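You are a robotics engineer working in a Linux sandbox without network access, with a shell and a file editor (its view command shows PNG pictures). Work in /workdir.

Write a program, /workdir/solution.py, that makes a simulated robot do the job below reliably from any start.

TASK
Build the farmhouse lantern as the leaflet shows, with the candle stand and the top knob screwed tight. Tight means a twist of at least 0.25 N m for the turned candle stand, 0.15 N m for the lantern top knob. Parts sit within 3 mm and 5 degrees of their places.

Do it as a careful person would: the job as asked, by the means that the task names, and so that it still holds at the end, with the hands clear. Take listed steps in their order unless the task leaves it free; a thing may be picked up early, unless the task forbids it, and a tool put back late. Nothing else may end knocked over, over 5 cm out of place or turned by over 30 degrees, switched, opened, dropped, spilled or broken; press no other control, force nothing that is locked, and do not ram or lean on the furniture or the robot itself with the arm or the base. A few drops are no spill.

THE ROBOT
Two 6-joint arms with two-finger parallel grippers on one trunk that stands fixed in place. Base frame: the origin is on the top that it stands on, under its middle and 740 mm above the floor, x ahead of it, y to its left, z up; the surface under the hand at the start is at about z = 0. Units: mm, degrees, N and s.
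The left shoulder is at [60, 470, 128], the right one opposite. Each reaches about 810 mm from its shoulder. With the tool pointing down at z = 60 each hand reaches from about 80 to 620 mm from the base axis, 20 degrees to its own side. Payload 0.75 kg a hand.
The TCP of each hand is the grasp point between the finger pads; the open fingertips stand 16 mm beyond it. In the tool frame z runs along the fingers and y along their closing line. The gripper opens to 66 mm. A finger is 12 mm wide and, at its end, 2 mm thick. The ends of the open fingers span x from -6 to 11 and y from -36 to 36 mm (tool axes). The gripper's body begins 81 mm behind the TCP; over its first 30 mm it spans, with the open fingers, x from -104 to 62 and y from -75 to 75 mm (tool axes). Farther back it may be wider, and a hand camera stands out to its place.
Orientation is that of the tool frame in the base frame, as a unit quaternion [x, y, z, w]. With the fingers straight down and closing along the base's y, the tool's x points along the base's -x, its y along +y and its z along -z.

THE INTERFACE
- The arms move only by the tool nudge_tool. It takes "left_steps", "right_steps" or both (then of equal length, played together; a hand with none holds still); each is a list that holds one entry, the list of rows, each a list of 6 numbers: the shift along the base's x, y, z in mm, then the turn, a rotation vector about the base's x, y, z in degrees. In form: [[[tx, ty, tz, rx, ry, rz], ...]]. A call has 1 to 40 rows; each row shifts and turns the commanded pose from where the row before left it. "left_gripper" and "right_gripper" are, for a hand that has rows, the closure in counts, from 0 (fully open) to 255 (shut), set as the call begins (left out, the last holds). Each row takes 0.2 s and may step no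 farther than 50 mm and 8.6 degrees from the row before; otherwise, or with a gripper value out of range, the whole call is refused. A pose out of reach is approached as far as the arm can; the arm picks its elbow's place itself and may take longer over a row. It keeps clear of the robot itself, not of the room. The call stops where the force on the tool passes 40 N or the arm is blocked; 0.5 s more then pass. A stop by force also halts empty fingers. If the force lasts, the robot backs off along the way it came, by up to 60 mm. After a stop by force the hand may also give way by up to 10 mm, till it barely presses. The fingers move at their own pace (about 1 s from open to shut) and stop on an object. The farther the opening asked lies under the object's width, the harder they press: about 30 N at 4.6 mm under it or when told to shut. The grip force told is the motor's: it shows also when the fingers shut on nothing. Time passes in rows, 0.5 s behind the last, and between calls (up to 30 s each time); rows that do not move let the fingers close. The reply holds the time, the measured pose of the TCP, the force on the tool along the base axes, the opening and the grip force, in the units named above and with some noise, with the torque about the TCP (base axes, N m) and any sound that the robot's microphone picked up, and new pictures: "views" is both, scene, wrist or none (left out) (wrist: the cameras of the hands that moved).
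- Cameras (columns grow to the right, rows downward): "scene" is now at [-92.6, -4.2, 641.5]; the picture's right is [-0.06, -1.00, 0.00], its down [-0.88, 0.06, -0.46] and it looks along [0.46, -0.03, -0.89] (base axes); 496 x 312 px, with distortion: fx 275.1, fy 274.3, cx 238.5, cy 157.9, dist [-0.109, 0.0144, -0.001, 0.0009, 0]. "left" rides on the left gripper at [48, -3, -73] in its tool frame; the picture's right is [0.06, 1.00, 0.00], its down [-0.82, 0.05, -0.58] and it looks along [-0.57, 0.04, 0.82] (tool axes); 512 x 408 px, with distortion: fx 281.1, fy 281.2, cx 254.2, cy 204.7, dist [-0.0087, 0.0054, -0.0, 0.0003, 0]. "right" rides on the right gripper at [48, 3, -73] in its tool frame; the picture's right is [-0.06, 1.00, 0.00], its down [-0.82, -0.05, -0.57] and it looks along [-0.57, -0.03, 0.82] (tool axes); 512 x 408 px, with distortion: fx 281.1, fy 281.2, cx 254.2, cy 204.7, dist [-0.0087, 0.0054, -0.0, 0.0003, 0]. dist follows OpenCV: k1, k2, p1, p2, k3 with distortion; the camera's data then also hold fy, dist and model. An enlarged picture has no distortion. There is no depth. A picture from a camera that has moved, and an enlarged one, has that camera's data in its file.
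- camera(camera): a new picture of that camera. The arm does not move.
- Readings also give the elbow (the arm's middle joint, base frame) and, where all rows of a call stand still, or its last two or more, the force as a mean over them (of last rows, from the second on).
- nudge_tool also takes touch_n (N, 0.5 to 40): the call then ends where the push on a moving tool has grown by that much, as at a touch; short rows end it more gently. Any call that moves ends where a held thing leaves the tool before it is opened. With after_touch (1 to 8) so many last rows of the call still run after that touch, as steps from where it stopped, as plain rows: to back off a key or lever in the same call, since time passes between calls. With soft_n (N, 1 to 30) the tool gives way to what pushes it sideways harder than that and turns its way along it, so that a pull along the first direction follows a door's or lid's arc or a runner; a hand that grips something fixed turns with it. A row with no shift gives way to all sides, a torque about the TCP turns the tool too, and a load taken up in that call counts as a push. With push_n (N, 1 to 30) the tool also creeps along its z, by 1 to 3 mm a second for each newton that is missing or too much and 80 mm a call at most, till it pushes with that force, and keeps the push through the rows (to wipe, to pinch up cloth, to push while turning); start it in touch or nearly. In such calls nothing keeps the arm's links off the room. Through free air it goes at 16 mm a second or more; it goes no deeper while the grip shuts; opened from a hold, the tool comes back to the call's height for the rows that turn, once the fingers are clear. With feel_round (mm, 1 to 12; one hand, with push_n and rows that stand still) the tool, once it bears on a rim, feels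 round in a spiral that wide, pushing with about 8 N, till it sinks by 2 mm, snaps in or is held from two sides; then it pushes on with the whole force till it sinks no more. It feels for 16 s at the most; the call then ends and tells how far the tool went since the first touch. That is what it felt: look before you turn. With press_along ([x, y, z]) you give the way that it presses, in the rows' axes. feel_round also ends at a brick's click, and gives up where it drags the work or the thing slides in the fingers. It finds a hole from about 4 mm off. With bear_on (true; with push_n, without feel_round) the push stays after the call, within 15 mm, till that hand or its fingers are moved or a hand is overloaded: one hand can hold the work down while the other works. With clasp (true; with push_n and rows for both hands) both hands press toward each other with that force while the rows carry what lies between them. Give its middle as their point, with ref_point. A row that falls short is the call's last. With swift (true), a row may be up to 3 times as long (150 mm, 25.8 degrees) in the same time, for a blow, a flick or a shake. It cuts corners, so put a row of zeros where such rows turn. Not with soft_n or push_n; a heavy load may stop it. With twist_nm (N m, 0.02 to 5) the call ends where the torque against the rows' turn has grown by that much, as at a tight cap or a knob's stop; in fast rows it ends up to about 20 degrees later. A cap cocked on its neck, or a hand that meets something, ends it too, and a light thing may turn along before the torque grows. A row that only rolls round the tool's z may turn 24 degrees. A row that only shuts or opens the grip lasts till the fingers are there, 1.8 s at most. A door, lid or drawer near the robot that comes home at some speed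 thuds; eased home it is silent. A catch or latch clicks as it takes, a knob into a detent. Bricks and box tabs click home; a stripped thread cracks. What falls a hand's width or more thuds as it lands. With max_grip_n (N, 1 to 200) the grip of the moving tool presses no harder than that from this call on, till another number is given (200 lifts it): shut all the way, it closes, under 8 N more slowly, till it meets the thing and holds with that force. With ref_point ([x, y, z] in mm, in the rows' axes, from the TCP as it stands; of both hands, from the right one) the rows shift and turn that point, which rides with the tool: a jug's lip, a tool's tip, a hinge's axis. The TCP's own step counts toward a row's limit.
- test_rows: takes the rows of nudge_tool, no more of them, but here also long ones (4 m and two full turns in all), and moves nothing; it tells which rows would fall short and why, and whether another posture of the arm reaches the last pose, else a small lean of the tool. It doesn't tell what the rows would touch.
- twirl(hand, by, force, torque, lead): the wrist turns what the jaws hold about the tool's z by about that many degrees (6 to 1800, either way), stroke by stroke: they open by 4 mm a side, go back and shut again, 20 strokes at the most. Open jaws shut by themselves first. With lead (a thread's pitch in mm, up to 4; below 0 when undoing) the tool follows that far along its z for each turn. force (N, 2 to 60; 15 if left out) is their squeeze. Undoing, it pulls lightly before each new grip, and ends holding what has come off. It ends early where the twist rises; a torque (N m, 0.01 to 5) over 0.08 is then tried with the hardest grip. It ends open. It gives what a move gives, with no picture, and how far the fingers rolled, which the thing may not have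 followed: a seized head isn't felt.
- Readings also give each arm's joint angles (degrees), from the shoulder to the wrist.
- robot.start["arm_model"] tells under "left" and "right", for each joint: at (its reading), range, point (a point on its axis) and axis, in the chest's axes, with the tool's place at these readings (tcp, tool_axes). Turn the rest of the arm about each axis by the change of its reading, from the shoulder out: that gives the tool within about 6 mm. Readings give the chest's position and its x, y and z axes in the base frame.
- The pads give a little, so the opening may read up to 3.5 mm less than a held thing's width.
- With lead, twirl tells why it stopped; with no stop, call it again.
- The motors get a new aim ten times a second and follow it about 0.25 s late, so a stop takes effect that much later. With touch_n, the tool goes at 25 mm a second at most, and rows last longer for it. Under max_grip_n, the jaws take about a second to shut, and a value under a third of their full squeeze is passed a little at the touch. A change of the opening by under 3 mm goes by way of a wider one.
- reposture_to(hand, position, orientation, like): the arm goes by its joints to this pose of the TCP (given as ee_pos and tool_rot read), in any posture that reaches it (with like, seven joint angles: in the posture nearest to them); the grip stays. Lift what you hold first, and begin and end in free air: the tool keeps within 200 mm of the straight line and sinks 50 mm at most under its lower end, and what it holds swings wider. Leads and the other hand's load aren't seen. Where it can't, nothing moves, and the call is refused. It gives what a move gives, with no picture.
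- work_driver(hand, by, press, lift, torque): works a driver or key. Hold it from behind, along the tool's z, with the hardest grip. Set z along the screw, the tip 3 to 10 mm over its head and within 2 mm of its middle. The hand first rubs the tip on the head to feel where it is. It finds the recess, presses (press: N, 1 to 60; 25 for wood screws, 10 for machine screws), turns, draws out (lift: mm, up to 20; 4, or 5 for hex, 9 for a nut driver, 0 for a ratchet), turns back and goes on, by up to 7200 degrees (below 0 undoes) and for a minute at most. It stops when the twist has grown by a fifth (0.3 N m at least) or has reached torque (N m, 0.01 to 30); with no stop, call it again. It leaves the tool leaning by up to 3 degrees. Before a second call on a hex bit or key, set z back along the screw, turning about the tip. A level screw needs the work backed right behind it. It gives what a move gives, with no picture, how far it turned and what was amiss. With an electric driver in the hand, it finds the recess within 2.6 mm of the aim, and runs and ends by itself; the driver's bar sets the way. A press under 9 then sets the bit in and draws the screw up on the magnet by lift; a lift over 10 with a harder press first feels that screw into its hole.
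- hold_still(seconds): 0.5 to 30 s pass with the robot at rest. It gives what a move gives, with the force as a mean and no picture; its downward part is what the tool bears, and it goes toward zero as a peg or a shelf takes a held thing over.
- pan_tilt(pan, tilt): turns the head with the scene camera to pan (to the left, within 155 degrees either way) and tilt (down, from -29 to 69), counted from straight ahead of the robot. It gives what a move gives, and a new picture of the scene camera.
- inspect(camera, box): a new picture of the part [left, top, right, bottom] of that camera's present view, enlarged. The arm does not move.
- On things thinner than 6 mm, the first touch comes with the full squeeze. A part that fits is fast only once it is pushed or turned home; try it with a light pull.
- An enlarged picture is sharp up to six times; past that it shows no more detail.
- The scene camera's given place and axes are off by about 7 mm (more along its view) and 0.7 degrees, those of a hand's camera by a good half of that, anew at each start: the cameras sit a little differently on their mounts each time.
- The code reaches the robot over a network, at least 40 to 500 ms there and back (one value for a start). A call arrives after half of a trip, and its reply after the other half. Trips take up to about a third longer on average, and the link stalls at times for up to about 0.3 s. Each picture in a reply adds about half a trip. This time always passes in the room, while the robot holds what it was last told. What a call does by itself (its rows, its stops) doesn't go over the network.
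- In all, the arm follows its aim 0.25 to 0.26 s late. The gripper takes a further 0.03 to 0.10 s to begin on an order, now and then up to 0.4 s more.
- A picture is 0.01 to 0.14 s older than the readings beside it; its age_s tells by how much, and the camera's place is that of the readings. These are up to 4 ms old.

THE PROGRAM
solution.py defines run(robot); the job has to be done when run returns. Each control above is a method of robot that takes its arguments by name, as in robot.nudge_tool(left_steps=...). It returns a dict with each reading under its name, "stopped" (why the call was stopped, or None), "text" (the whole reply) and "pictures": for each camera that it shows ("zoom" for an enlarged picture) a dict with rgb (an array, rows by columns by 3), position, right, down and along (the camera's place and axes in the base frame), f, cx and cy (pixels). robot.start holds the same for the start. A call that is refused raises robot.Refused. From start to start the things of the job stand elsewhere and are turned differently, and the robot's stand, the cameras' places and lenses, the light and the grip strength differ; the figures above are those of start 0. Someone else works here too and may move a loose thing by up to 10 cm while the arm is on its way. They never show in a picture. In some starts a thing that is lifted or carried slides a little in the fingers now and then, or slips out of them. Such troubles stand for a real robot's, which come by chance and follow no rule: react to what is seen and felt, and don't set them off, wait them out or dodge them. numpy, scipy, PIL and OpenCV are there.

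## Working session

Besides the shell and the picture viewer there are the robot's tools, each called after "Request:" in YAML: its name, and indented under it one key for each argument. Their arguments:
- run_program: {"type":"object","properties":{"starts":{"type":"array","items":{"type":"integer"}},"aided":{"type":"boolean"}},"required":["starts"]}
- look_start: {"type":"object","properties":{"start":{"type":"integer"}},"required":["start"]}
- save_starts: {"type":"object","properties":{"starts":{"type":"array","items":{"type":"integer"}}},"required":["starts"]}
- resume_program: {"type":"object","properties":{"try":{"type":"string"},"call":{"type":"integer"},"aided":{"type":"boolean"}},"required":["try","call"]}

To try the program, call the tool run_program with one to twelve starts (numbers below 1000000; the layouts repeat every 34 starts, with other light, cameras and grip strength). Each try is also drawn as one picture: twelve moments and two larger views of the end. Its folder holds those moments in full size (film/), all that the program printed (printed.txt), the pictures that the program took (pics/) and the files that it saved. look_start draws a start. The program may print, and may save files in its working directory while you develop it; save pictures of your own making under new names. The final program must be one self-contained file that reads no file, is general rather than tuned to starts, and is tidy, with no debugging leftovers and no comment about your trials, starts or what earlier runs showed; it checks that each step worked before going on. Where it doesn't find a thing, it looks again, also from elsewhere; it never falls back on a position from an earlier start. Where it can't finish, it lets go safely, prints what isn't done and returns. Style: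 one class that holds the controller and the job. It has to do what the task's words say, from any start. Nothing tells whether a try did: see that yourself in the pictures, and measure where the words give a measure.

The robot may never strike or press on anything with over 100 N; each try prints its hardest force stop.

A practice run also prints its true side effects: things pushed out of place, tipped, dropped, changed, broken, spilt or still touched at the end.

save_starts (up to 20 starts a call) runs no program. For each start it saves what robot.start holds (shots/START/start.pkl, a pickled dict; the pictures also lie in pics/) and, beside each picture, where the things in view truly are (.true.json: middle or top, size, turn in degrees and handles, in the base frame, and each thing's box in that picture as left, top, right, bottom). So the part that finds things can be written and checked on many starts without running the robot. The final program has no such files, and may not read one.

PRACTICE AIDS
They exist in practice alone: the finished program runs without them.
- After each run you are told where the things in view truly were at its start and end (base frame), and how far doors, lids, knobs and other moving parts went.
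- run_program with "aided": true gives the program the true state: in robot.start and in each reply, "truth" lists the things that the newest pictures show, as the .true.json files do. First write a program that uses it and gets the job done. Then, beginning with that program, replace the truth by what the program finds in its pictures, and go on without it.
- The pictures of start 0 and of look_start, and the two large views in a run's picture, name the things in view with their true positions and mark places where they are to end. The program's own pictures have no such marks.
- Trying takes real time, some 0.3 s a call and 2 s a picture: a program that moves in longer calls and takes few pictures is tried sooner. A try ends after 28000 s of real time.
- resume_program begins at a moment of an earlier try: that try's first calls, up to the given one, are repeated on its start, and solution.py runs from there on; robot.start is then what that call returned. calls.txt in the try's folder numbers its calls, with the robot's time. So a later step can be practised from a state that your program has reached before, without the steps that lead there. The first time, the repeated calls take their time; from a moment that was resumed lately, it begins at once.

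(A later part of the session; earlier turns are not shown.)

```bash
cd /workdir && cat src/c_vis.py
```

```text
# ---------------------------------------------------------------- seeing

class Node:
    """Something with a pose: a part, a hand or a camera. It rides on its parent."""

    def __init__(self, name, pose, shape=None, parent=None):
        self.name, self.local, self.shape, self.parent = name, pose, shape, parent

    rest = None  # the pose on its parent that it ought to have
    pivot = np.zeros(3)  # the point about which a fit turns it, in its own frame
    axes = np.eye(3)  # the axes along and about which a fit moves it, in its parent's frame

    @property
    def pose(self):
        return self.local if self.parent is None else self.parent.pose @ self.local

    @pose.setter
    def pose(self, pose):
        self.local = pose if self.parent is None else inverse(self.parent.pose) @ pose

    @property
    def place(self):
        return self.pose[:3, 3]

    @property
    def middle(self):
        return apply(self.pose, self.shape.middle)

    @property
    def size(self):
        return np.linalg.norm(self.shape.corners - self.shape.middle, axis=1).max()

    def locate(self, other):
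        """Where another node is in this one's frame."""
        return apply(inverse(self.pose), other.place)

    def may_hide(self, middle, size, eye):
        """Whether the node comes near the lines of sight to a ball of that size."""
        own = self.middle - eye
        share = np.clip(own @ (middle - eye) / np.sum((middle - eye) ** 2), 0, 1)
        return np.linalg.norm(own - share * (middle - eye)) < self.size + size

    def nudge(self, step):
        step = np.r_[self.axes @ step[:3], self.axes @ step[3:]]
        self.local = stepped(self.local @ frame(self.pivot), step) @ frame(-self.pivot)

    def drift(self, before):
        """The nudge that has brought it here from an earlier pose on its parent."""
        step = step_between(before @ frame(self.pivot), self.local @ frame(self.pivot))
        return np.r_[step[:3] @ self.axes, step[3:] @ self.axes]

    def attach(self, parent):
        pose, self.parent, self.axes = self.pose, parent, np.eye(3)
        self.pose = pose

    def chain(self):
        return [self] + ([] if self.parent is None else self.parent.chain())


class View:
    """A picture without distortion, and the camera that took it."""

    def __init__(self, picture, camera):
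        self.camera = camera
        self.f, self.middle = picture["f"], np.array([picture["cx"], picture["cy"]])
        self.rgb = np.ascontiguousarray(picture["rgb"])
        self.size = np.array(self.rgb.shape[1::-1])
        self.image = cv2.GaussianBlur(np.sqrt(self.rgb.astype(np.float32) + 8) * 20, (0, 0), 0.8)
        self._strengths = None

    def project(self, points):
        local = apply(inverse(self.camera.pose), points)
        depth = np.maximum(local[..., 2], 1.0)
        return local[..., :2] / depth[..., None] * self.f + self.middle, depth

    def rays(self, pixels):
        pixels = np.atleast_2d(pixels)
        return np.c_[(pixels - self.middle) / self.f, np.ones(len(pixels))] @ self.camera.pose[:3, :3].T

    def on_plane(self, pixels, height):
        rays = self.rays(pixels)
        return self.camera.place + rays * ((height - self.camera.place[2]) / rays[:, 2:])

    def inside(self, pixels, margin=3):
        return np.all((pixels >= margin) & (pixels <= self.size - 1 - margin), axis=-1)

    def sample(self, pixels, image=None):
        pixels = pixels.astype(np.float32)
        return cv2.remap(self.image if image is None else image, pixels[..., 0], pixels[..., 1],
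                         cv2.INTER_LINEAR, borderMode=cv2.BORDER_REPLICATE)

    def silhouette(self, body, margin=0):
        """The pixels that the body's convex hull covers, widened by the margin."""
        mask = np.zeros(self.size[::-1], np.uint8)
        hull = cv2.convexHull(np.round(self.project(apply(body.pose, body.shape.corners))[0]).astype(np.int32))
        cv2.fillConvexPoly(mask, hull, 1)
        if margin:
            cv2.polylines(mask, [hull], True, int(margin > 0), 2 * abs(margin))
        return mask > 0

    def tint(self, body):
        """Log red / green, log green / blue and log brightness of the brighter pixels that the body covers.

        Of foliage, the greener pixels count instead."""
        colours = np.log(self.rgb[self.silhouette(body)] + 1.0)
        if not len(colours):
            return np.zeros(3)
        order = np.argsort(colours @ ([-1, 1, 0] if body.shape.rough else [1, 1, 1]))
        logs = np.median(colours[order[int(0.6 * len(colours)):]], axis=0)
        return np.r_[-np.diff(logs), logs.mean()]

    def contrast(self, body):
        """The log ratio of the brightest to the darkest pixels that the body covers."""
        brightness = np.log(self.rgb[self.silhouette(body)].sum(axis=1) + 3.0)
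        return np.ptp(np.percentile(brightness, [3, 97])) if len(brightness) else 0.0

    def blank(self, body):
        """Takes the edges that a body accounts for out of further searches."""
        mask = self.silhouette(body, 2)
        for strength in self.strengths():
            strength[mask] = 0

    def strengths(self):
        """For each of twelve directions, how clearly an edge runs across it, from 0 to 1."""
        if self._strengths is None:
            gx, gy = (cv2.Sobel(self.image, cv2.CV_32F, *d, scale=1 / 8) for d in ((1, 0), (0, 1)))
            xx, xy, yy = (cv2.GaussianBlur((a * b).sum(axis=2), (0, 0), 0.7) for a, b in ((gx, gx), (gx, gy), (gy, gy)))
            size = np.sqrt(xx + yy)
            ridge = size / (size + 1.0 + cv2.GaussianBlur(size, (0, 0), 5.0))
            self._strengths = []
            for angle in np.arange(12) * np.pi / 12:
                c, s = np.float32(np.cos(angle)), np.float32(np.sin(angle))
                share = (c * c * xx + 2 * c * s * xy + s * s * yy) / (xx + yy + 1e-6)
                self._strengths.append(ridge * (share ** 4 - 0.27))
        return self._strengths


class Outline:
    """The edges of a body that one view should show, and the edges found near them."""

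    def __init__(self, view, body, others=()):
        self.view, self.body = view, body
        pose, eye = body.pose, view.camera.place
        own_eye = apply(inverse(pose), eye)
        points, tangents, valid = body.shape.edges(own_eye)
        pixels, depth = view.project(apply(pose, points))
        valid = valid & view.inside(pixels) & (depth > 15)
        valid &= np.linalg.norm(np.cross(tangents, unit(own_eye - points)), axis=1) > 0.25
        index = np.flatnonzero(valid)
        index = index[~body.shape.hides(points[index], own_eye)]
        middle, size = body.middle, body.size
        for other in others:
            if other is not body and len(index) and other.may_hide(middle, size, eye):
                into = inverse(other.pose)
                index = index[~other.shape.hides(apply(into @ pose, points[index]), apply(into, eye))]
        self.index, self.points = index, points[index]
        along = view.project(apply(pose, self.points + 0.1 * tangents[index]))[0] - pixels[index]
        self.normals = unit(along[:, ::-1] * [1, -1])
        self.pixels, self.scale = pixels[index], view.f / depth[index]
        self.found = self.quality = None

    def scores(self, low, high):
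        """The mean edge strength under the outline for each whole-pixel shift from low to high."""
        strengths, size = self.view.strengths(), np.subtract(high, low) + 1
        total = np.zeros(size[::-1], np.float32)
        bins = np.round(np.arctan2(self.normals[:, 1], self.normals[:, 0]) * 12 / np.pi).astype(int) % 12
        width, height = self.view.size
        for (u, v), b in zip((np.round(self.pixels).astype(int) + low).tolist(), bins.tolist()):
            u0, v0, u1, v1 = max(u, 0), max(v, 0), min(u + size[0], width), min(v + size[1], height)
            if u1 > u0 and v1 > v0:
                total[v0 - v:v1 - v, u0 - u:u1 - u] += strengths[b][v0:v1, u0:u1]
        return total / max(len(bins), 1)

    def snap(self, reach):
        """Takes the shift within reach (mm) that best lays the outline on the picture's edges."""
        span = int(np.clip(reach * np.median(self.scale), 2, 150))
        scores = self.scores((-span, -span), (span, span))
        grid = np.arange(-span, span + 1) / span
        scores *= 1 - 0.12 * (grid[None] ** 2 + grid[:, None] ** 2)
        shift = np.array(np.unravel_index(scores.argmax(), scores.shape)[::-1]) - span
        self.found = ((self.pixels + shift) * self.normals).sum(axis=1)[:, None]
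        self.quality = np.ones_like(self.found)

    def search(self, reach):
        """Finds up to three edges across each point of the outline, within reach (mm)."""
        span = np.clip(reach * np.median(self.scale), 2.5, 40)
        across = np.arange(-span - 1, span + 1.01, 0.5)
        line = self.pixels[:, None] + across[:, None] * self.normals[:, None]
        sideways = self.normals[:, None, ::-1] * [1, -1]
        colours = sum(self.view.sample(line + k * sideways) for k in (-2.4, -1.2, 0, 1.2, 2.4)) / 5
        slope = np.linalg.norm(colours[:, 2:] - colours[:, :-2], axis=2)
        left, middle, right = slope[:, :-2], slope[:, 1:-1], slope[:, 2:]
        peaks = np.where((middle > left) & (middle >= right) & self.view.inside(line[:, 2:-2], 1), middle, 0)
        offsets = across[2:-2] + 0.25 * (right - left) / np.maximum(2 * middle - left - right, 1e-6)
        best = np.argsort(-peaks, axis=1)[:, :3]
        peaks = np.take_along_axis(peaks, best, axis=1)
        self.found = (self.pixels * self.normals).sum(axis=1)[:, None] + np.take_along_axis(offsets, best, axis=1)
        self.quality = peaks ** 2 / (peaks ** 2 + 1.0) * np.sqrt(peaks / (peaks[:, :1] + 1e-6))

    def misses(self, width):
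        """How far (mm) each point lies from its likeliest edge, and how much that edge counts."""
        pixels = self.view.project(apply(self.body.pose, self.points))[0]
        misses = (self.found - (pixels * self.normals).sum(axis=1)[:, None]) / self.scale[:, None]
        spread = np.maximum(width, 0.8 / self.scale)[:, None]
        weights = self.quality / (1 + (misses / spread) ** 2) ** 2
        rows, best = np.arange(len(misses)), weights.argmax(axis=1)
        return misses[rows, best], weights[rows, best]

    def gradients(self):
        """The points in the room, and for each the way in which a move changes its miss."""
        points, camera = apply(self.body.pose, self.points), self.view.camera.pose
        local = apply(inverse(camera), points)
        inward = -(self.normals * local[:, :2]).sum(axis=1) / local[:, 2]
        return points, np.c_[self.normals, inward] @ camera[:3, :3].T

    @property
    def strength(self):
        return float(self.scores((-1, -1), (1, 1)).max()) if len(self.points) else 0.0

    @property
    def support(self):
        """The share of the outline that lies on edges of the picture."""
        if self.found is None or not len(self.points):
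            return 0.0
        return float(np.mean(self.misses(0.5)[1] > 0.3))


def fit(pairs, free, others=(), reach=0.0, widths=(2.5, 1.2, 0.6, 0.35), guesses=(), expected=None):
    """Moves the free nodes till the bodies' outlines lie on the edges in their views.

    pairs holds (view, body); free gives for each node how far it may be off its present pose, or off an expected
    one, as six standard deviations along and about its axes; reach (mm) is how far to search at first, and guesses
    holds nudges for the nodes to begin with. Returns the outlines."""
    nodes = list(free)
    start = {**{node: node.local for node in nodes}, **(expected or {})}
    stiffness = np.concatenate([1 / np.square(np.asarray(free[node], float)) for node in nodes])
    outlines = []
    for node, guess in zip(nodes, guesses):
        node.nudge(guess)
    for width in ((None,) if reach else ()) + tuple(widths):
        outlines = [Outline(view, body, others) for view, body in pairs]
        usable = [outline for outline in outlines if len(outline.points) >= 6]
        for outline in usable:
            outline.snap(reach) if width is None else outline.search(2 * width)
        for _ in range(4):
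            drift = np.concatenate([node.drift(start[node]) for node in nodes])
            matrix, vector = np.diag(stiffness), -stiffness * drift
            for outline in usable:
                misses, weights = outline.misses(1e3 if width is None else width)
                points, ways = outline.gradients()
                rows = np.zeros((len(points), 6 * len(nodes)))
                for i, node in enumerate(nodes):
                    sign = (node in outline.body.chain()) - (node in outline.view.camera.chain())
                    if sign:
                        axes = sign * (node.parent.pose[:3, :3] if node.parent else np.eye(3)) @ node.axes
                        levers = np.radians(np.cross(points - apply(node.pose, node.pivot), ways))
                        rows[:, 6 * i:6 * i + 6] = np.c_[ways @ axes, levers @ axes]
                rough = 0.1 + outline.body.shape.rough
                noise = rough ** 2 + (0.4 / outline.scale) ** 2 + (3.0 if width is None else width / 3) ** 2
                weights = weights / noise * min(1.0, 60 / len(points))
                # a whole outline may look a little wider or narrower than it is, which says nothing of its distance
                swell = np.tanh(((points - outline.body.middle) * ways).sum(axis=1))
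                coupling = rows.T @ (weights * swell)
                share = coupling / (weights @ swell ** 2 + (rough + 0.25 / outline.scale.mean()) ** -2)
                matrix += (rows.T * weights) @ rows - np.outer(share, coupling)
                vector += rows.T @ (weights * misses) - share * (weights * swell @ misses)
            for node, step in zip(nodes, np.linalg.solve(matrix, vector).reshape(-1, 6)):
                node.nudge(step)
    return outlines


def match(outlines):
    """How many points of the outlines lie closely on the edges found for them."""
    return sum(outline.misses(0.3)[1].sum() for outline in outlines if outline.found is not None)


def agreement(outlines):
    """The share of all the outlines' points that lie on edges."""
    return sum(o.support * len(o.points) for o in outlines) / max(sum(len(o.points) for o in outlines), 10)


def clarity(outlines):
    """How clearly the outlines show: about 0.3 for plain edges, and hardly above 0 where there is no such thing."""
    return agreement(outlines) * sum(o.strength * len(o.points) for o in outlines) / max(sum(len(o.points) for o in outlines), 60)


def promising(views, body, nudges, others, count):
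    """Those of the nudges after which the body's outline lies best on the edges in the views, give or take 2 mm."""
    before, scores = body.local, np.zeros(len(nudges))
    for index, nudge in enumerate(nudges):
        body.nudge(nudge)
        for outline in (Outline(view, body, others) for view in views):
            if len(outline.points) > 15:
                span = int(np.clip(2 * np.median(outline.scale), 2, 20))
                scores[index] += outline.scores((-span, -span), (span, span)).max() * np.sqrt(len(outline.points))
        body.local = before
    return nudges[np.argsort(-scores)[:count]]


def fit_anew(pairs, free, others=(), reach=0.0, tries=10, scatter=(2, 2, 2, 5, 5, 5)):
    """Fits from several guesses at the first node's pose, since like edges lie side by side, and keeps the best fit."""
    before, spreads, fits = [node.local for node in free], np.array(list(free.values())), []
    guesses = np.random.default_rng(0).normal(size=(tries // 2, 6)) * np.minimum(spreads[0], scatter)
    for guess in np.vstack([np.zeros(6), guesses, -guesses]):
        outlines = fit(pairs, free, others, reach, (1.6, 0.8, 0.4), [guess])
        drifts = [node.drift(local) for node, local in zip(free, before)]
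        fits.append((match(outlines) * (1 - 0.01 * np.sum((drifts / spreads) ** 2)), drifts))
        for node, local in zip(free, before):
            node.local = local
    return fit(pairs, free, others, 0, (0.6, 0.35), max(fits, key=lambda item: item[0])[1])


def overhead(pictures, camera, f=640.0):
    """Joins pictures of the scene camera into one view that looks straight down from where it stands."""
    down = Node(camera.name, frame(camera.place, np.array([[0.0, -1, 0], [-1, 0, 0], [0, 0, -1]])))
    down.attach(camera)
    middle, size = np.array([1.2, 1.35]) * f, (int(2.4 * f), int(1.3 * f))
    total = np.zeros(size[::-1] + (4,), np.float32)
    for picture in pictures:
        rows, columns = (np.minimum(np.arange(n), np.arange(n)[::-1]) + 1.0 for n in picture["rgb"].shape[:2])
        weights = np.outer(rows, columns)[..., None]
        warp = lens(f, *middle) @ down.local[:3, :3].T @ inverse(lens(picture["f"], picture["cx"], picture["cy"]))
        total += cv2.warpPerspective(np.dstack([picture["rgb"] * weights, weights]).astype(np.float32), warp, size)
    rgb = total[..., :3] / np.maximum(total[..., 3:], 1e-3)
    return View({"rgb": rgb.astype(np.uint8), "f": f, "cx": middle[0], "cy": middle[1]}, down)


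def lens(f, cx, cy):
    return np.array([[f, 0, cx], [0, f, cy], [0, 0, 1]])


def spot(view, shape, poses, area, spacing, count=6):
    """The poses in the area (x from, to, y from, to) at which a shape's outline best matches the view.

    poses holds those that it may have at the origin. Returns up to count of them, well apart, best first."""
    middle, found = shape.middle, []
    for x, y, rest in itertools.product(np.arange(area[0] + spacing / 2, area[1] + spacing / 2, spacing),
                                        np.arange(area[2] + spacing / 2, area[3] + spacing / 2, spacing), poses):
        body = Node("guess", shifted(rest, [x, y, 0]), shape)
        anchor = apply(body.pose, middle)
        pixel = view.project(anchor)[0]
        if not view.inside(pixel, -20):
            continue
        outline = Outline(view, body)
        cell = view.project(anchor + box([-0.55 * spacing, 0.55 * spacing], [-0.55 * spacing, 0.55 * spacing], [0]))[0]
        low, high = (np.clip(np.round(corner - pixel), -150, 150).astype(int) for corner in (cell.min(0), cell.max(0)))
        scores = outline.scores(low, high) * min(1.0, len(outline.points) / 30)
        shift = np.array(np.unravel_index(scores.argmax(), scores.shape)[::-1]) + low
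        found.append((scores.max(), shifted(body.pose, view.on_plane(pixel + shift, anchor[2])[0] - anchor)))
    best = []
    for _, pose in sorted(found, key=lambda item: -item[0]):
        if all(np.linalg.norm(apply(pose, middle) - apply(other, middle)) > 12 for other in best):
            best.append(pose)
            if len(best) == count:
                break
    return best
```

```bash
cd /workdir && cat src/e_job.py
```

```text
# ---------------------------------------------------------------- the job

PAD = np.array([3.5, 0, 10.0])  # the place between the fingertips at which parts are held
LYING = np.array([[0.0, 0, 1], [-1, 0, 0], [0, -1, 0]])
TABLE = (0, 700, -660, 700)
LOOKOUTS = [(470, 60), (400, 400), (170, 180)]  # where a hand's camera searches, with y toward its own side
FIXED = 0.01
ON_TABLE = [30, 30, FIXED, FIXED, FIXED, 10]
SCENE_SPREAD = [7, 7, 15, 0.7, 0.7, 0.7]
HAND_SPREAD = [2, 2, 2, 0.3, 0.3, 0.3]
LOCAL_SPREAD = [1, 1, 1, 0.1, 0.1, 0.1]  # of the scene camera, once it is measured, for a small part of its view
# log red / green, log green / blue and log brightness, less those of the lantern's floor; then how far they may be off
TINTS = {"votive": (-0.19, -0.12, 0.59, 0.09), "block": (-0.04, -0.03, -0.13, 0.12), "roof": (-0.28, -0.29, 0.49, 0.12),
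         "ring": (-0.6, 0.34, -0.54, 0.16), "bead": (-0.1, 0.03, 0.38, 0.09), "stand": (-0.24, -0.24, 0.63, 0.1),
         "knob": (-0.24, -0.23, 0.6, 0.09), "rib": (-0.24, -0.24, 0.8, 0.15)}


# For each part: what its place is reckoned from and how high over that it sits; the height and the width at which it is
# held; how high over its seat it enters its guide and passes over everything; how deep it is aimed to feel for its guide.
Part = collections.namedtuple("Part", "support seat grip width entry clear probe")
PARTS = {"dish": Part("floor", FLOOR_TOP, 11, 3, 14, 14, 12), "stand": Part("floor", FLOOR_TOP + 3.5, 47, 58, 10.5, 13, 8),
         "votive": Part("stand", 40, 31, 34, 14, 14, 12), "chimney": Part("stand", 47.3, 46, 49, 7, 50, 10),
         "rib": Part("floor", FLOOR_TOP - 23, None, 12.4, 23, 23, 12), "block": Part("floor", 193.3, 11, 58, 13, 13, 12),
         "roof": Part("block", 19, 12.5, 24, 49, 49, 10), "ring": Part("block", 22, 10, 55, 15, 46, 10),
         "bead": Part("block", 37, 11, 25, 31, 31, 7), "knob": Part("block", 57, 24, 31, 10.7, 11, 6)}
STEPS = ["dish", "stand", "votive", "chimney", "rib", "rib", "rib", "rib", "block", "roof", "ring", "bead", "knob"]
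# For each part, the later one that keeps it from coming out again.
KEEPERS = {"dish": "stand", "stand": "votive", "votive": "chimney", "chimney": "block", "rib": "block", "block": "roof",
           "roof": "ring", "ring": "bead", "bead": "knob", "knob": None}
SEARCH_ORDER = ["rib", "stand", "roof", "block", "votive", "dish", "chimney", "ring", "knob", "bead"]
# For the screwed parts: how high over its seat each rests at first, and the turn that takes it down; the twist that ends
# a stroke, and how hard to press down so that the lantern stays put.
Screw = collections.namedtuple("Screw", "height turn twist weight")
SCREWS = {"stand": Screw(5.5, 1500, 0.3, 11.0), "knob": Screw(7.5, 2150, 0.18, 4.0)}
# The angles from upright at which a part may come to lie after a fall.
FALLS = {"stand": (86, 180), "votive": (90,), "chimney": (90,), "bead": (90,), "knob": (88,), "block": (90, 117),
         "roof": (180,), "dish": (180,), "ring": ()}
HANDY = np.array([280.0, 90, 0])  # where the arms reach the lantern best
# How far a part may be off in the fingers: across its axis, along their closing line and along its axis.
IN_HAND = [3, 0.4, 3, 2, 5, FIXED]
ASKEW = [6, 6, 6, 8, 8, 12]
STEADY = [0.3, 0.3, 0.3, 2, 0.3, FIXED]
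SLIPS = np.array([[0, 0, slide, 0, pivot, 0.0] for slide in range(-25, 26, 5) for pivot in range(-40, 41, 8)])
WOBBLE = {"floor": [1, 1, FIXED, FIXED, FIXED, 0.5], "votive": [0.6, 0.6, 0.5, 0.3, 0.3, FIXED],
          "rib": [0.2, 0.2, 0.3, 1, 1, 1], "block": [2, 2, 0.7, 0.7, 0.7, 1.5], "ring": [1.2, 1.2, 0.5, 0.5, 0.5, FIXED]}
AWKWARD = 7  # a carry that costs more than this is weighed against one by way of another place
LEEWAY = 4  # how far a part may be left to drop where the fingers would touch first
STANDOFF = 70  # how far back along its fingers a hand waits and looks


@functools.lru_cache(maxsize=None)
def grasps(name):
    """The hand's poses on a part, in its frame: [like grasps, kinds], and what speaks against each kind."""
    if name == "rib":
        heights, tilts, sides = np.array(list(itertools.product((42, 50, 60, 72, 90, 110), range(40, 131, 10), (0, 1)))).T
        slopes = np.degrees(np.arctan(np.interp(heights, np.convolve(RIB_HEIGHTS, [0.5, 0.5], "valid"),
                                                np.diff(RIB_MIDDLES) / np.diff(RIB_HEIGHTS))))
        points = np.c_[np.interp(heights, RIB_HEIGHTS, RIB_MIDDLES), 0 * heights, heights]
        axes = rot_y(slopes) @ tool(90 + 180 * sides, tilts)
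        axes = np.concatenate([axes, axes @ rot_z(180)])
        poses = frame(np.tile(points, (2, 1)), axes) @ frame(-PAD)
        return poses[None], np.tile(((heights - 42) / 25) ** 2, 2)
    tilts = np.arange(-30, 81, 10)
    poses = frame(PARTS[name].grip * UP, tool(0, tilts))
    drawbacks = ((tilts - 25) / 35) ** 2
    if name == "dish":
        poses = np.concatenate([frame([0, 44.5 * side, PARTS[name].grip], tool(0, tilts)) for side in (1, -1)])
        drawbacks = np.tile(drawbacks, 2)
    turns = turned(range(0, 360, 90 if name == "block" else 15))
    return turns[:, None] @ poses @ frame(-PAD), drawbacks


def turned(angles):
    return frame(rotation=rot_z(np.array(angles, float)))


def symmetries(name):
    return turned(range(0, 360, {"rib": 360, "block": 90}.get(name, 10)))


def rests(name, fallen=False):
    """Stacks of poses in which a part may lie at the origin: first as it is laid out, then as it may have fallen."""
    if name == "rib":
        headings = np.arange(0, 360, 4.0) if fallen else np.arange(-12, 13, 2.0)
        stacks = [rot_z(headings) @ LYING @ rot_z(flank) for flank in (0, 180)[:1 + fallen]]
    else:
        stacks = [rot_z(np.arange(0, 90, 7.5) if name == "block" else [0.0])]
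        stacks += [rot_z(np.arange(0, 360, 360.0 if lean == 180 else 12.0)) @ rot_y(lean) for lean in FALLS[name] * fallen]
    shape = SHAPES[name]
    return [frame(np.c_[-axes[:, :2] @ shape.middle, -(axes[:, 2] @ shape.corners.T).min(axis=1)], axes) for axes in stacks]


def resting_height(name):
    return SCREWS[name].height if name in SCREWS else 0.0


def opening_for(name, spare):
    return min(PARTS[name].width + 2 * spare, 66)


def closure(opening):
    return int(np.clip(255 - opening * 255 / 66, 0, 255))


def swung(pose, axis, angles):
    """A pose, or a stack of them, turned by each of the angles about an upright axis through a point."""
    turns = frame(axis) @ turned(angles) @ frame(-axis)
    return turns.reshape((-1,) + (1,) * (pose.ndim - 2) + (4, 4)) @ pose


class Mishap(Exception):
    """A step did not go as planned."""


class LanternBuilder:
    """Holds the robot, all that is known of the things on the table, and the steps of the job."""

    def __init__(self, robot):
        self.robot = robot
        self.left, self.right = self.arms = [Arm(name, robot.start) for name in ("left", "right")]
        self.scene = self.scene_lens = self.floor = self.site = None
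        self.fixtures, self.loose, self.built, self.tight = [], [], [], []
        self.casts = {}  # for each camera, the tint that the lantern's floor has in its pictures
        self.wound = collections.Counter()  # how far each screwed part has been turned
        self.setbacks = []  # poses of a hand at which the present step went wrong
        self.ghosts = []  # parts that were not there when a hand came for them
        self.lost = {}  # where the parts that have gone missing last were
        self.random = np.random.default_rng(0)

    @property
    def bodies(self):
        return self.fixtures + self.loose + self.built

    @property
    def screens(self):
        """All that may stand in the way of a camera."""
        return self.bodies + [link for arm in self.arms for link in (arm.hand, arm.forearm)]

    @property
    def trays(self):
        return [body for body in self.fixtures if body.name == "tray"]

    @property
    def ribs(self):
        return [body for body in self.built if body.name == "rib"]

    def part(self, name):
        """The part of that name in the lantern, if it is there."""
        return next((body for body in self.built if body.name == name), None)

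    # ------------------------------------------------------------ moving

    def call(self, control, **arguments):
        try:
            reply = getattr(self.robot, control)(**arguments)
        except self.robot.Refused as refusal:
            raise Mishap(f"{control} was refused: {refusal}") from refusal
        if "left_ee_pos" in reply:
            for arm in self.arms:
                arm.read(reply)
                if arm.load and (arm.opening < PARTS[arm.load.name].width / 2 or "left the tool" in (reply["stopped"] or "")):
                    body, arm.load, arm.aim = arm.load, None, arm.joints
                    self.lose(body)
                    raise Mishap(f"the {body.name} slipped out of the fingers")
        return reply

    def drive(self, paths, opening=None, pressing=False, **options):
        """Plays a path of postures for each arm, and learns from where it ends, unless it is pressing on something."""
        rows = {arm: arm.rows(path) for arm, path in paths.items()}
        count = max(map(len, rows.values()))
        rows = np.array([np.vstack([own, np.zeros((count - len(own), 6))]) for own in rows.values()])
        shares = np.maximum(np.linalg.norm(rows[..., :3], axis=2) / 49, np.linalg.norm(rows[..., 3:], axis=2) / 8.5)
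        shares = shares.max(axis=0).astype(int) + 1
        rows = np.repeat(rows / shares[:, None], shares, axis=1)
        if opening is not None:
            options.update({f"{arm.name}_gripper": closure(opening) for arm in paths})
        for first in range(0, rows.shape[1], 40):
            steps = {f"{arm.name}_steps": [own[first:first + 40].tolist()] for arm, own in zip(paths, rows)}
            stopped = self.call("nudge_tool", **steps, **options)["stopped"]
            if stopped:
                break
        for arm, path in paths.items():
            trust = 1 if stopped else 0 if pressing else 1 if np.abs(path[-1] - arm.aim).max() > 4 else 0.55
            arm.aim = path[-1] + trust * (arm.joints - path[-1])
        return stopped

    def glide(self, arm, pose, speed=0.6, **options):
        """Moves the hand straight to a pose."""
        corners = arm.line(arm.pose_at(arm.aim), pose)
        if not np.isfinite(corners).all() or np.abs(np.diff(corners, axis=0)).max() > 45:
            raise Mishap(f"the {arm.name} hand cannot go straight there")
        return self.drive({arm: arm.paced(corners, speed)}, **options)

    def retreat(self, arm, shift):
        """Shifts the hand that far, or as much of the way as the arm can follow with its elbow still bent."""
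        start = arm.pose_at(arm.aim)
        for share in (1, 0.7, 0.4, 0.2):
            way = arm.line(start, shifted(start, share * shift))
            if arm.strain(way).max() <= arm.strain(arm.aim) + 8 and way[:, 2].min() > min(34, arm.aim[2] - 1):
                break
        self.glide(arm, shifted(start, share * shift))

    def settle(self, arm, pose, within, point=PAD):
        """Brings the hand to a pose in free air, and corrects till a point that rides on it is within (mm)."""
        for _ in range(4):
            if self.glide(arm, pose):
                raise Mishap(f"the {arm.name} hand met something")
            miss = np.linalg.norm((apply(arm.hand.pose, point) - apply(pose, point)) * [1, 1, 0.5])
            if miss < within:
                return
        if miss > within + 4:
            raise Mishap(f"the {arm.name} hand does not get there")

    def grip(self, arm, opening):
        """Sets the fingers and waits till they are there. As they open, the arm ceases to press."""
        rows = np.zeros((int(abs(arm.opening - opening) / 14) + 3, 6))
        if opening:
            rows[:2] = step_between(*arm.links(np.array([arm.aim, arm.joints]))[2]) / 2
            arm.aim = arm.joints
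        self.call("nudge_tool", **{f"{arm.name}_steps": [rows.tolist()], f"{arm.name}_gripper": closure(opening)})

    def all_gaps(self, arm, joints, opening, carrying=False, close=(), without=(), ground=TRAY_BED):
        """For each posture, the gaps between the arm and each body, and last that to the ground.

        Gaps to the close bodies, whose places are known well, count sixfold, and so does then that to the ground."""
        points, spare = arm.body_points(joints, opening, carrying)
        bodies = [body for body in self.bodies + [arm.zone] if body is not arm.load and body not in without]
        gaps = np.full((len(joints), len(bodies) + 1), float(SIGHT))
        gaps[:, -1] = np.minimum((points[..., 2] - ground - spare).min(axis=1) * (6 if close else 1), SIGHT)
        low, high = points.min(axis=1), points.max(axis=1)
        for body, column in zip(bodies, gaps.T):
            corners = apply(body.pose, body.shape.corners)
            start, end = corners.min(axis=0) - 2 * SIGHT, corners.max(axis=0) + 2 * SIGHT
            near = np.flatnonzero(((high > start) & (low < end)).all(axis=1) & (gaps[:, -1] > -SIGHT))
            posture, point = np.nonzero(((points[near] > start) & (points[near] < end)).all(axis=2))
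            if len(point):
                distances = body.shape.distance(apply(inverse(body.pose), points[near[posture], point]))
                np.minimum.at(column, near[posture], (distances - spare[point]) * (6 if body in close else 1))
        return gaps

    def gaps(self, arm, joints, opening, carrying=False, **room):
        """The narrowest gap between the arm and anything else at each posture."""
        return self.all_gaps(arm, joints, opening, carrying, **room).min(axis=1)

    def costs(self, arm, stages, opening, **room):
        """How good each of a stack of manoeuvres is; stages holds a stack of poses for each of their stages."""
        joints = arm.joints_for(np.array(stages))
        costs = arm.strain(joints).max(axis=0)
        costs[np.abs(np.diff(joints, axis=0)).max(axis=(0, -1), initial=0) > 70] = np.inf
        for pose in self.setbacks:
            near = np.linalg.norm(stages[0][..., :3, 3] - pose[:3, 3], axis=-1) < 120
            costs += 3 * near * np.exp(5 * ((stages[0][..., :3, :3] * pose[:3, :3]).sum(axis=(-2, -1)) - 3))
        gaps = np.full(costs.shape, float(SIGHT))
        for stage in joints:
            left = np.flatnonzero(np.isfinite(costs) & (gaps > 1))
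            for part in np.array_split(left, len(left) // 200 + 1):
                if len(part):
                    gaps.flat[part] = np.minimum(gaps.flat[part], self.gaps(arm, stage.reshape(-1, 6)[part], opening, **room))
        return np.where(gaps > 1, costs + (np.maximum(12 - gaps, 0) / 5) ** 2, np.inf)

    def route(self, arm, goal, opening):
        """Corners of a free way from the present posture to the goal, by way of other postures where needed."""
        ends = np.array([arm.aim, goal])
        end_gaps, end_places = self.all_gaps(arm, ends, opening, True), arm.pose_at(ends)[:, :3, 3]
< truncated lines 266-333 >
...x(), 1 / 6)
        middle = np.clip((low + high) / 2, half, size - half)
        reply = self.call("inspect", camera=camera.name, box=np.r_[middle - half, middle + half].round(1).tolist())
        return View(reply["pictures"]["zoom"], camera)

    def picture_of(self, camera, bodies, margin=12.0):
        return self.picture(camera, np.vstack([apply(body.pose, body.shape.corners) for body in bodies]), margin)

    def fit(self, pairs, free, **options):
        return fit(pairs, free, self.screens, **options)

    def fit_anew(self, pairs, free, **options):
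        return fit_anew(pairs, free, self.screens, **options)

    def tiles(self):
        boxes = [[left, top, left + 145, top + 91] for top in (30, 105, 180) for left in (0, 117, 234, 351)]
        return [self.call("inspect", camera="scene", box=tile)["pictures"]["zoom"] for tile in boxes]

    def ground(self, place):
        """The height of what a thing at this place stands on."""
        if np.linalg.norm((place - self.floor.place)[:2]) < 95:
            return FLOOR_TOP
        inside = [(np.abs(apply(inverse(tray.pose), place)[:2]) < [150, 130]).all() for tray in self.trays]
        return TRAY_BED if any(inside) else 0.0

    def likeness(self, outline):
        """How well a fitted outline and the colour within it match the body, from 0 to about 0.4."""
        view, body = outline.view, outline.body
        score = outline.strength * min(1.0, len(outline.points) / 30)
        if body.name in TINTS and view.camera.name in self.casts:
            *tint, leeway = TINTS[body.name]
            off = np.linalg.norm((view.tint(body) - self.casts[view.camera.name] - tint) * [1, 1, 0.3])
            score *= 1.2 / (1 + (off / leeway / (1 if view.camera.name == "scene" else 2)) ** 4)
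            score *= min(1.0, view.contrast(body) / 0.5)
        return score

    def crowded(self, body):
        """Whether the body would stand where something else is."""
        points = apply(body.pose, body.shape.middle + (body.shape.cloud - body.shape.middle) * 0.5)
        points = np.vstack([points, points * [1, 1, 0] + (self.ground(body.middle) + 7) * UP])
        return any(other.shape.distance(apply(inverse(other.pose), points)).min() < -1
                   for other in self.bodies if other.name != "tray" or body.name not in self.lost)

    def room_at(self, places, without):
        """How far each of the places on the table is from everything else."""
        points = np.vstack([apply(body.pose, body.shape.cloud) for body in self.bodies if body not in without])
        return KDTree(points[:, :2]).query(places[:, :2])[0]

    def find(self, name, view, poses, area, spacing, rough=None, widths=(2.5, 1.2, 0.6)):
        """The likeness and the likeliest place of a thing that lies in the area, in one of the poses."""
        best = (0.0, None)
        for pose in spot(rough or view, SHAPES[name], poses, area, spacing, 20 if name in ("knob", "bead") else 6):
            body = Node(name, pose, SHAPES[name])
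            body.pivot, sight = body.shape.middle, view.camera.place - body.middle
            if not rough:
                body.pose = shifted(pose, sight * self.ground(body.middle) / sight[2])
            likeness = self.likeness(fit([(view, body)], {body: ON_TABLE}, widths=widths)[0])
            likeness /= 1 + 2 * sum(ghost.name == name and np.linalg.norm(ghost.middle - body.middle) < 0.6 * body.size
                                    and ghost.pose[:3, 2] @ body.pose[:3, 2] > 0.8 for ghost in self.ghosts)
            if likeness > best[0] and (rough or not self.crowded(body)):
                best = (likeness, body)
        return best

    def overview(self):
        """A fine and a rough view of the whole table from above."""
        tiles = self.tiles()
        return overhead(tiles, self.scene), overhead(tiles, self.scene, 260.0)

    def survey(self, pan, tilt):
        """Finds everything on the table, and with it the true place of the scene camera."""
        self.drive({arm: arm.paced([arm.aim, arm.home], 1.0) for arm in self.arms}, 66)
        self.loose, self.fixtures = [], [Node("pole", frame(), SHAPES["pole"])]
        self.fixtures += [Node("plinth", arm.zone.pose, SHAPES["plinth"]) for arm in self.arms]
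        self.scene_lens = self.call("pan_tilt", pan=pan, tilt=tilt)["pictures"]["scene"]
        self.scene = Node("scene", camera_pose(self.scene_lens))
        view, rough = self.overview()
        pose = spot(rough, SHAPES["floor"], turned(range(0, 90, 5)), (60, 540, -240, 300), 160, 1)[0]
        self.floor = Node("floor", pose, SHAPES["floor"])
        free = {self.scene: SCENE_SPREAD, self.floor: ON_TABLE}
        if fit([(view, self.floor)], free, widths=(5, 2.5, 1.2, 0.6))[0].support < 0.6:
            raise Mishap("the lantern floor was not found")
        self.built, self.site = [self.floor], self.floor.place
        self.casts["scene"] = view.tint(self.floor)
        for body in self.fixtures[1:] + [self.floor]:
            rough.blank(body)
        for name, poses, area, spacing, least in (
                ("leaflet", turned(range(-12, 13, 4)), (480, 600, -200, 280), 30, 0.25),
                ("tray", turned(np.arange(-15, 16, 2.5)), (220, 460, 180, 500), 160, 0.2),
                ("tray", turned(np.arange(-15, 16, 2.5)), (220, 460, -480, -160), 160, 0.2)):
            likeness, body = self.find(name, view, poses, area, spacing, rough, (6, 3, 1.5))
            if likeness > least:
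                self.fixtures.append(body)
        self.find_loose(view, ["rib"])
        known = [self.floor] + self.trays + self.loose
        free = {self.scene: SCENE_SPREAD, **{body: ON_TABLE for body in known}}
        fit([(view, body) for body in known], free, widths=(3, 2, 1.2, 0.6, 0.35))
        self.find_loose(view, SEARCH_ORDER)

    def missing(self, name):
        """How many parts of that name have no known place."""
        return STEPS.count(name) - sum(body.name == name for body in self.bodies)

    def forget(self, body):
        for group in (self.loose, self.built):
            if body in group:
                group.remove(body)

    def lose(self, body):
        self.forget(body)
        self.lost[body.name] = body.middle

    def doubt(self, body):
        """Gives up a loose part's place, and will be slow to believe in it again."""
        self.lose(body)
        self.ghosts.append(body)

    def search(self, view, name):
        """The likeness and the likeliest place of a loose part. One that was lost may have fallen, most likely nearby."""
        areas = [(180, 460, 100, 580) if name == "rib" else TABLE]
        if name in self.lost:
            x, y, _ = self.lost[name]
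            areas = [(x - 210, x + 210, y - 210, y + 210), TABLE]
        found = []
        for area in areas:
            for fallen, poses in enumerate(rests(name, name in self.lost)):
                likeness, body = self.find(name, view, poses, area, 70 if len(poses) == 1 else 140)
                found.append((likeness * (0.85 if fallen and name != "rib" else 1), body))
            if max(likeness for likeness, _ in found) > 0.3:
                break
        return max(found, key=lambda item: item[0])

    def find_loose(self, view, names):
        """Searches a view for those of the named parts whose places are not known."""
        for body in self.bodies:
            if body.name not in ("tray", "pole") and not (body is self.floor and self.lost):
                view.blank(body)
        for name in names:
            for _ in range(self.missing(name)):
                likeness, body = self.search(view, name)
                if likeness > (0.25 if name in ("rib", "stand", "roof", "block") else 0.12):
                    self.loose.append(body)
                    view.blank(body)

    def resurvey(self):
        """Looks whether the loose parts still are where they were, and searches for those that are not."""
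        view = self.overview()[0]
        for body in list(self.loose):
            known = body.pose
            if len(Outline(view, body, self.screens).points) > 0.7 * len(Outline(view, body).points):
                outline = fit([(view, body)], {body: ON_TABLE}, reach=10, widths=(1.2, 0.6))[0]
                if self.likeness(outline) < 0.15 or np.linalg.norm(body.place - known[:3, 3]) > 6:
                    self.lose(body)
                body.pose = known
        self.find_loose(view, SEARCH_ORDER)

    def scout(self):
        """Searches with the hands' cameras for the parts that are still missing."""
        for arm, (x, y) in itertools.product(self.arms, LOOKOUTS):
            if not any(map(self.missing, PARTS)):
                return
            for joints in self.viewpoints(arm, np.array([x, y * arm.side, 0.0]), (45, 60, 75), (300, 360))[:1]:
                self.travel(arm, joints, 66)
                view = self.picture(arm.camera, apply(arm.camera.pose, box([-99, 99], [-99, 99], [50])))
                view.camera = Node(arm.name, arm.camera.pose)
                self.find_loose(view, SEARCH_ORDER)
        self.ghosts.clear()

    def measure_floor(self, view, reach):
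        """Fits the floor, with all that stands on it, and tells how well that matches the view."""
        self.fit([(view, self.floor)], {self.floor: ON_TABLE}, reach=reach, widths=(2.5, 1.2))
        plain = [body for body in self.built if body.name in ("floor", "stand")]
        outlines = self.fit([(view, body) for body in plain], {self.floor: ON_TABLE}, widths=(1.2, 0.6, 0.35))
        return max(agreement(outlines), outlines[0].support * min(1.0, len(outlines[0].points) / 120))

    def look_at_floor(self):
        """Measures the floor anew with the scene camera and tells how far it has moved.

        Where an arm hides it, it is taken to stand as it did."""
        before = self.floor.pose
        best = self.measure_floor(self.picture_of(self.scene, [self.floor]), 6), self.floor.pose
        if best[0] < 0.55:
            view, (x, y, _) = self.picture_of(self.scene, [self.floor], 110), before[:3, 3]
            poses = frame(rotation=rot_z(np.arange(-45, 45, 3.0)) @ before[:3, :3])
            self.floor.pose = spot(view, self.floor.shape, poses, (x - 120, x + 120, y - 120, y + 120), 60, 1)[0]
            self.fit([(view, self.floor)], {self.floor: ON_TABLE}, widths=(5, 2.5, 1.2))
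            quality = self.measure_floor(self.picture_of(self.scene, [self.floor]), 6)
            if quality > max(best[0] + 0.1, 0.5):
                best = quality, self.floor.pose
        self.floor.pose = best[1] if best[0] > 0.42 else before
        if best[0] <= 0.42 and not any(arm.away for arm in self.arms):
            raise Mishap("the lantern floor is out of sight")
        return np.linalg.norm(self.floor.place - before[:3, 3])

    # ------------------------------------------------------------ calibrating

    def calibrate_cameras(self):
        """Finds where each hand's camera sits from the edges of the fingers in its pictures."""
        pairs = {arm: [] for arm in self.arms}
        for opening in (66, 20):
            self.drive({arm: [arm.aim] * 4 for arm in self.arms}, opening)
            for arm in self.arms:
                fingers = Node("fingers", np.eye(4), finger_edges(arm.opening), arm.hand)
                pairs[arm].append((self.picture(arm.camera, apply(arm.hand.pose, fingers.shape.lines[:, 1]), 30), fingers))
        for arm in self.arms:
            fit(pairs[arm], {arm.camera: [3, 3, 3, 0.3, 0.3, 0.3]}, reach=9)

    def viewpoints(self, arm, target, elevations, distances):
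        """Free and easy postures in which the hand's camera looks at a point, the most ordinary first."""
        heading, elevation, roll, distance = np.array(list(itertools.product(
            heading_of(target - arm.shoulder) + np.arange(-60, 61, 30), elevations, (-100, -50, 0, 50, 100), distances))).T
        axes = tool(heading, 90 - elevation, roll) @ rot_y(25)
        poses = frame(target - tool(heading, 90 - elevation)[..., 2] * distance[:, None] - axes @ arm.camera.local[:3, 3], axes)
        joints = arm.joints_for(poses)
        joints = joints[arm.strain(joints) < 2]
        if len(joints):
            joints = joints[self.gaps(arm, joints, 66) >= SIGHT - 1]
        return joints[np.abs(joints - joints.sum(axis=0) / max(len(joints), 1)).sum(axis=1).argsort()]

    def sight_floor(self, arm):
        """The hand's true pose, from a picture of the floor; None where that does not show it well."""
        view, reckoned = self.picture_of(arm.camera, [self.floor], 45), arm.hand.pose
        best = (0.6, None)
        for angle in (0, 4, -4, 8, -8):
            arm.hand.pose = frame(self.floor.place, rot_z(angle)) @ shifted(reckoned, -self.floor.place)
            free = {arm.hand: [10, 10, 10, 3, 3, 3]}
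            self.fit([(view, self.floor)], free, reach=45, widths=(8, 5, 3))
            support = self.fit([(view, self.floor)], free, reach=8)[0].support
            if support > best[0]:
                best = (support, arm.hand.pose)
                self.casts[arm.name] = view.tint(self.floor)
            if support > 0.72:
                break
        arm.hand.pose = reckoned
        return best[1]

    def solve_errors(self, sightings):
        """Fits the errors of both arms to pairs of readings and true poses."""
        def misses(values):
            terms = [((values.reshape(2, -1) - Arm.ERRORS) / Arm.ERROR_SPREAD).ravel(), (values[12:14] - values[27:29]) * 2]
            for arm, errors in zip(self.arms, values.reshape(2, -1)):
                arm.errors = errors.copy()
                for joints, true in sightings[arm]:
                    floor = frame(apply(inverse(true), self.floor.place))
                    terms.append(step_between(true @ floor, arm.pose_at(joints) @ floor) / [0.7, 0.7, 0.7, 0.25, 0.25, 0.25])
            return np.concatenate(terms)

        result = least_squares(misses, np.r_[self.left.errors, self.right.errors], loss="soft_l1", f_scale=2, diff_step=None)
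        return misses(result.x)

    def calibrate_arms(self):
        """Learns how the hands' true poses differ from the readings."""
        sightings = {arm: [] for arm in self.arms}
        for arm in self.arms:
            for _ in range(3):
                sightings[arm] = []
                for joints in varied(self.viewpoints(arm, self.floor.place, (35, 50, 65, 80), (240, 310)), 7):
                    self.travel(arm, joints, 66)
                    true = self.sight_floor(arm)
                    if true is not None:
                        sightings[arm].append((arm.joints, true))
                        self.solve_errors(sightings)
                self.travel(arm, arm.home)
                if self.look_at_floor() < 1.5 and len(sightings[arm]) >= 5:
                    break
            else:
                raise Mishap(f"the {arm.name} arm could not be calibrated")
        return sightings
```

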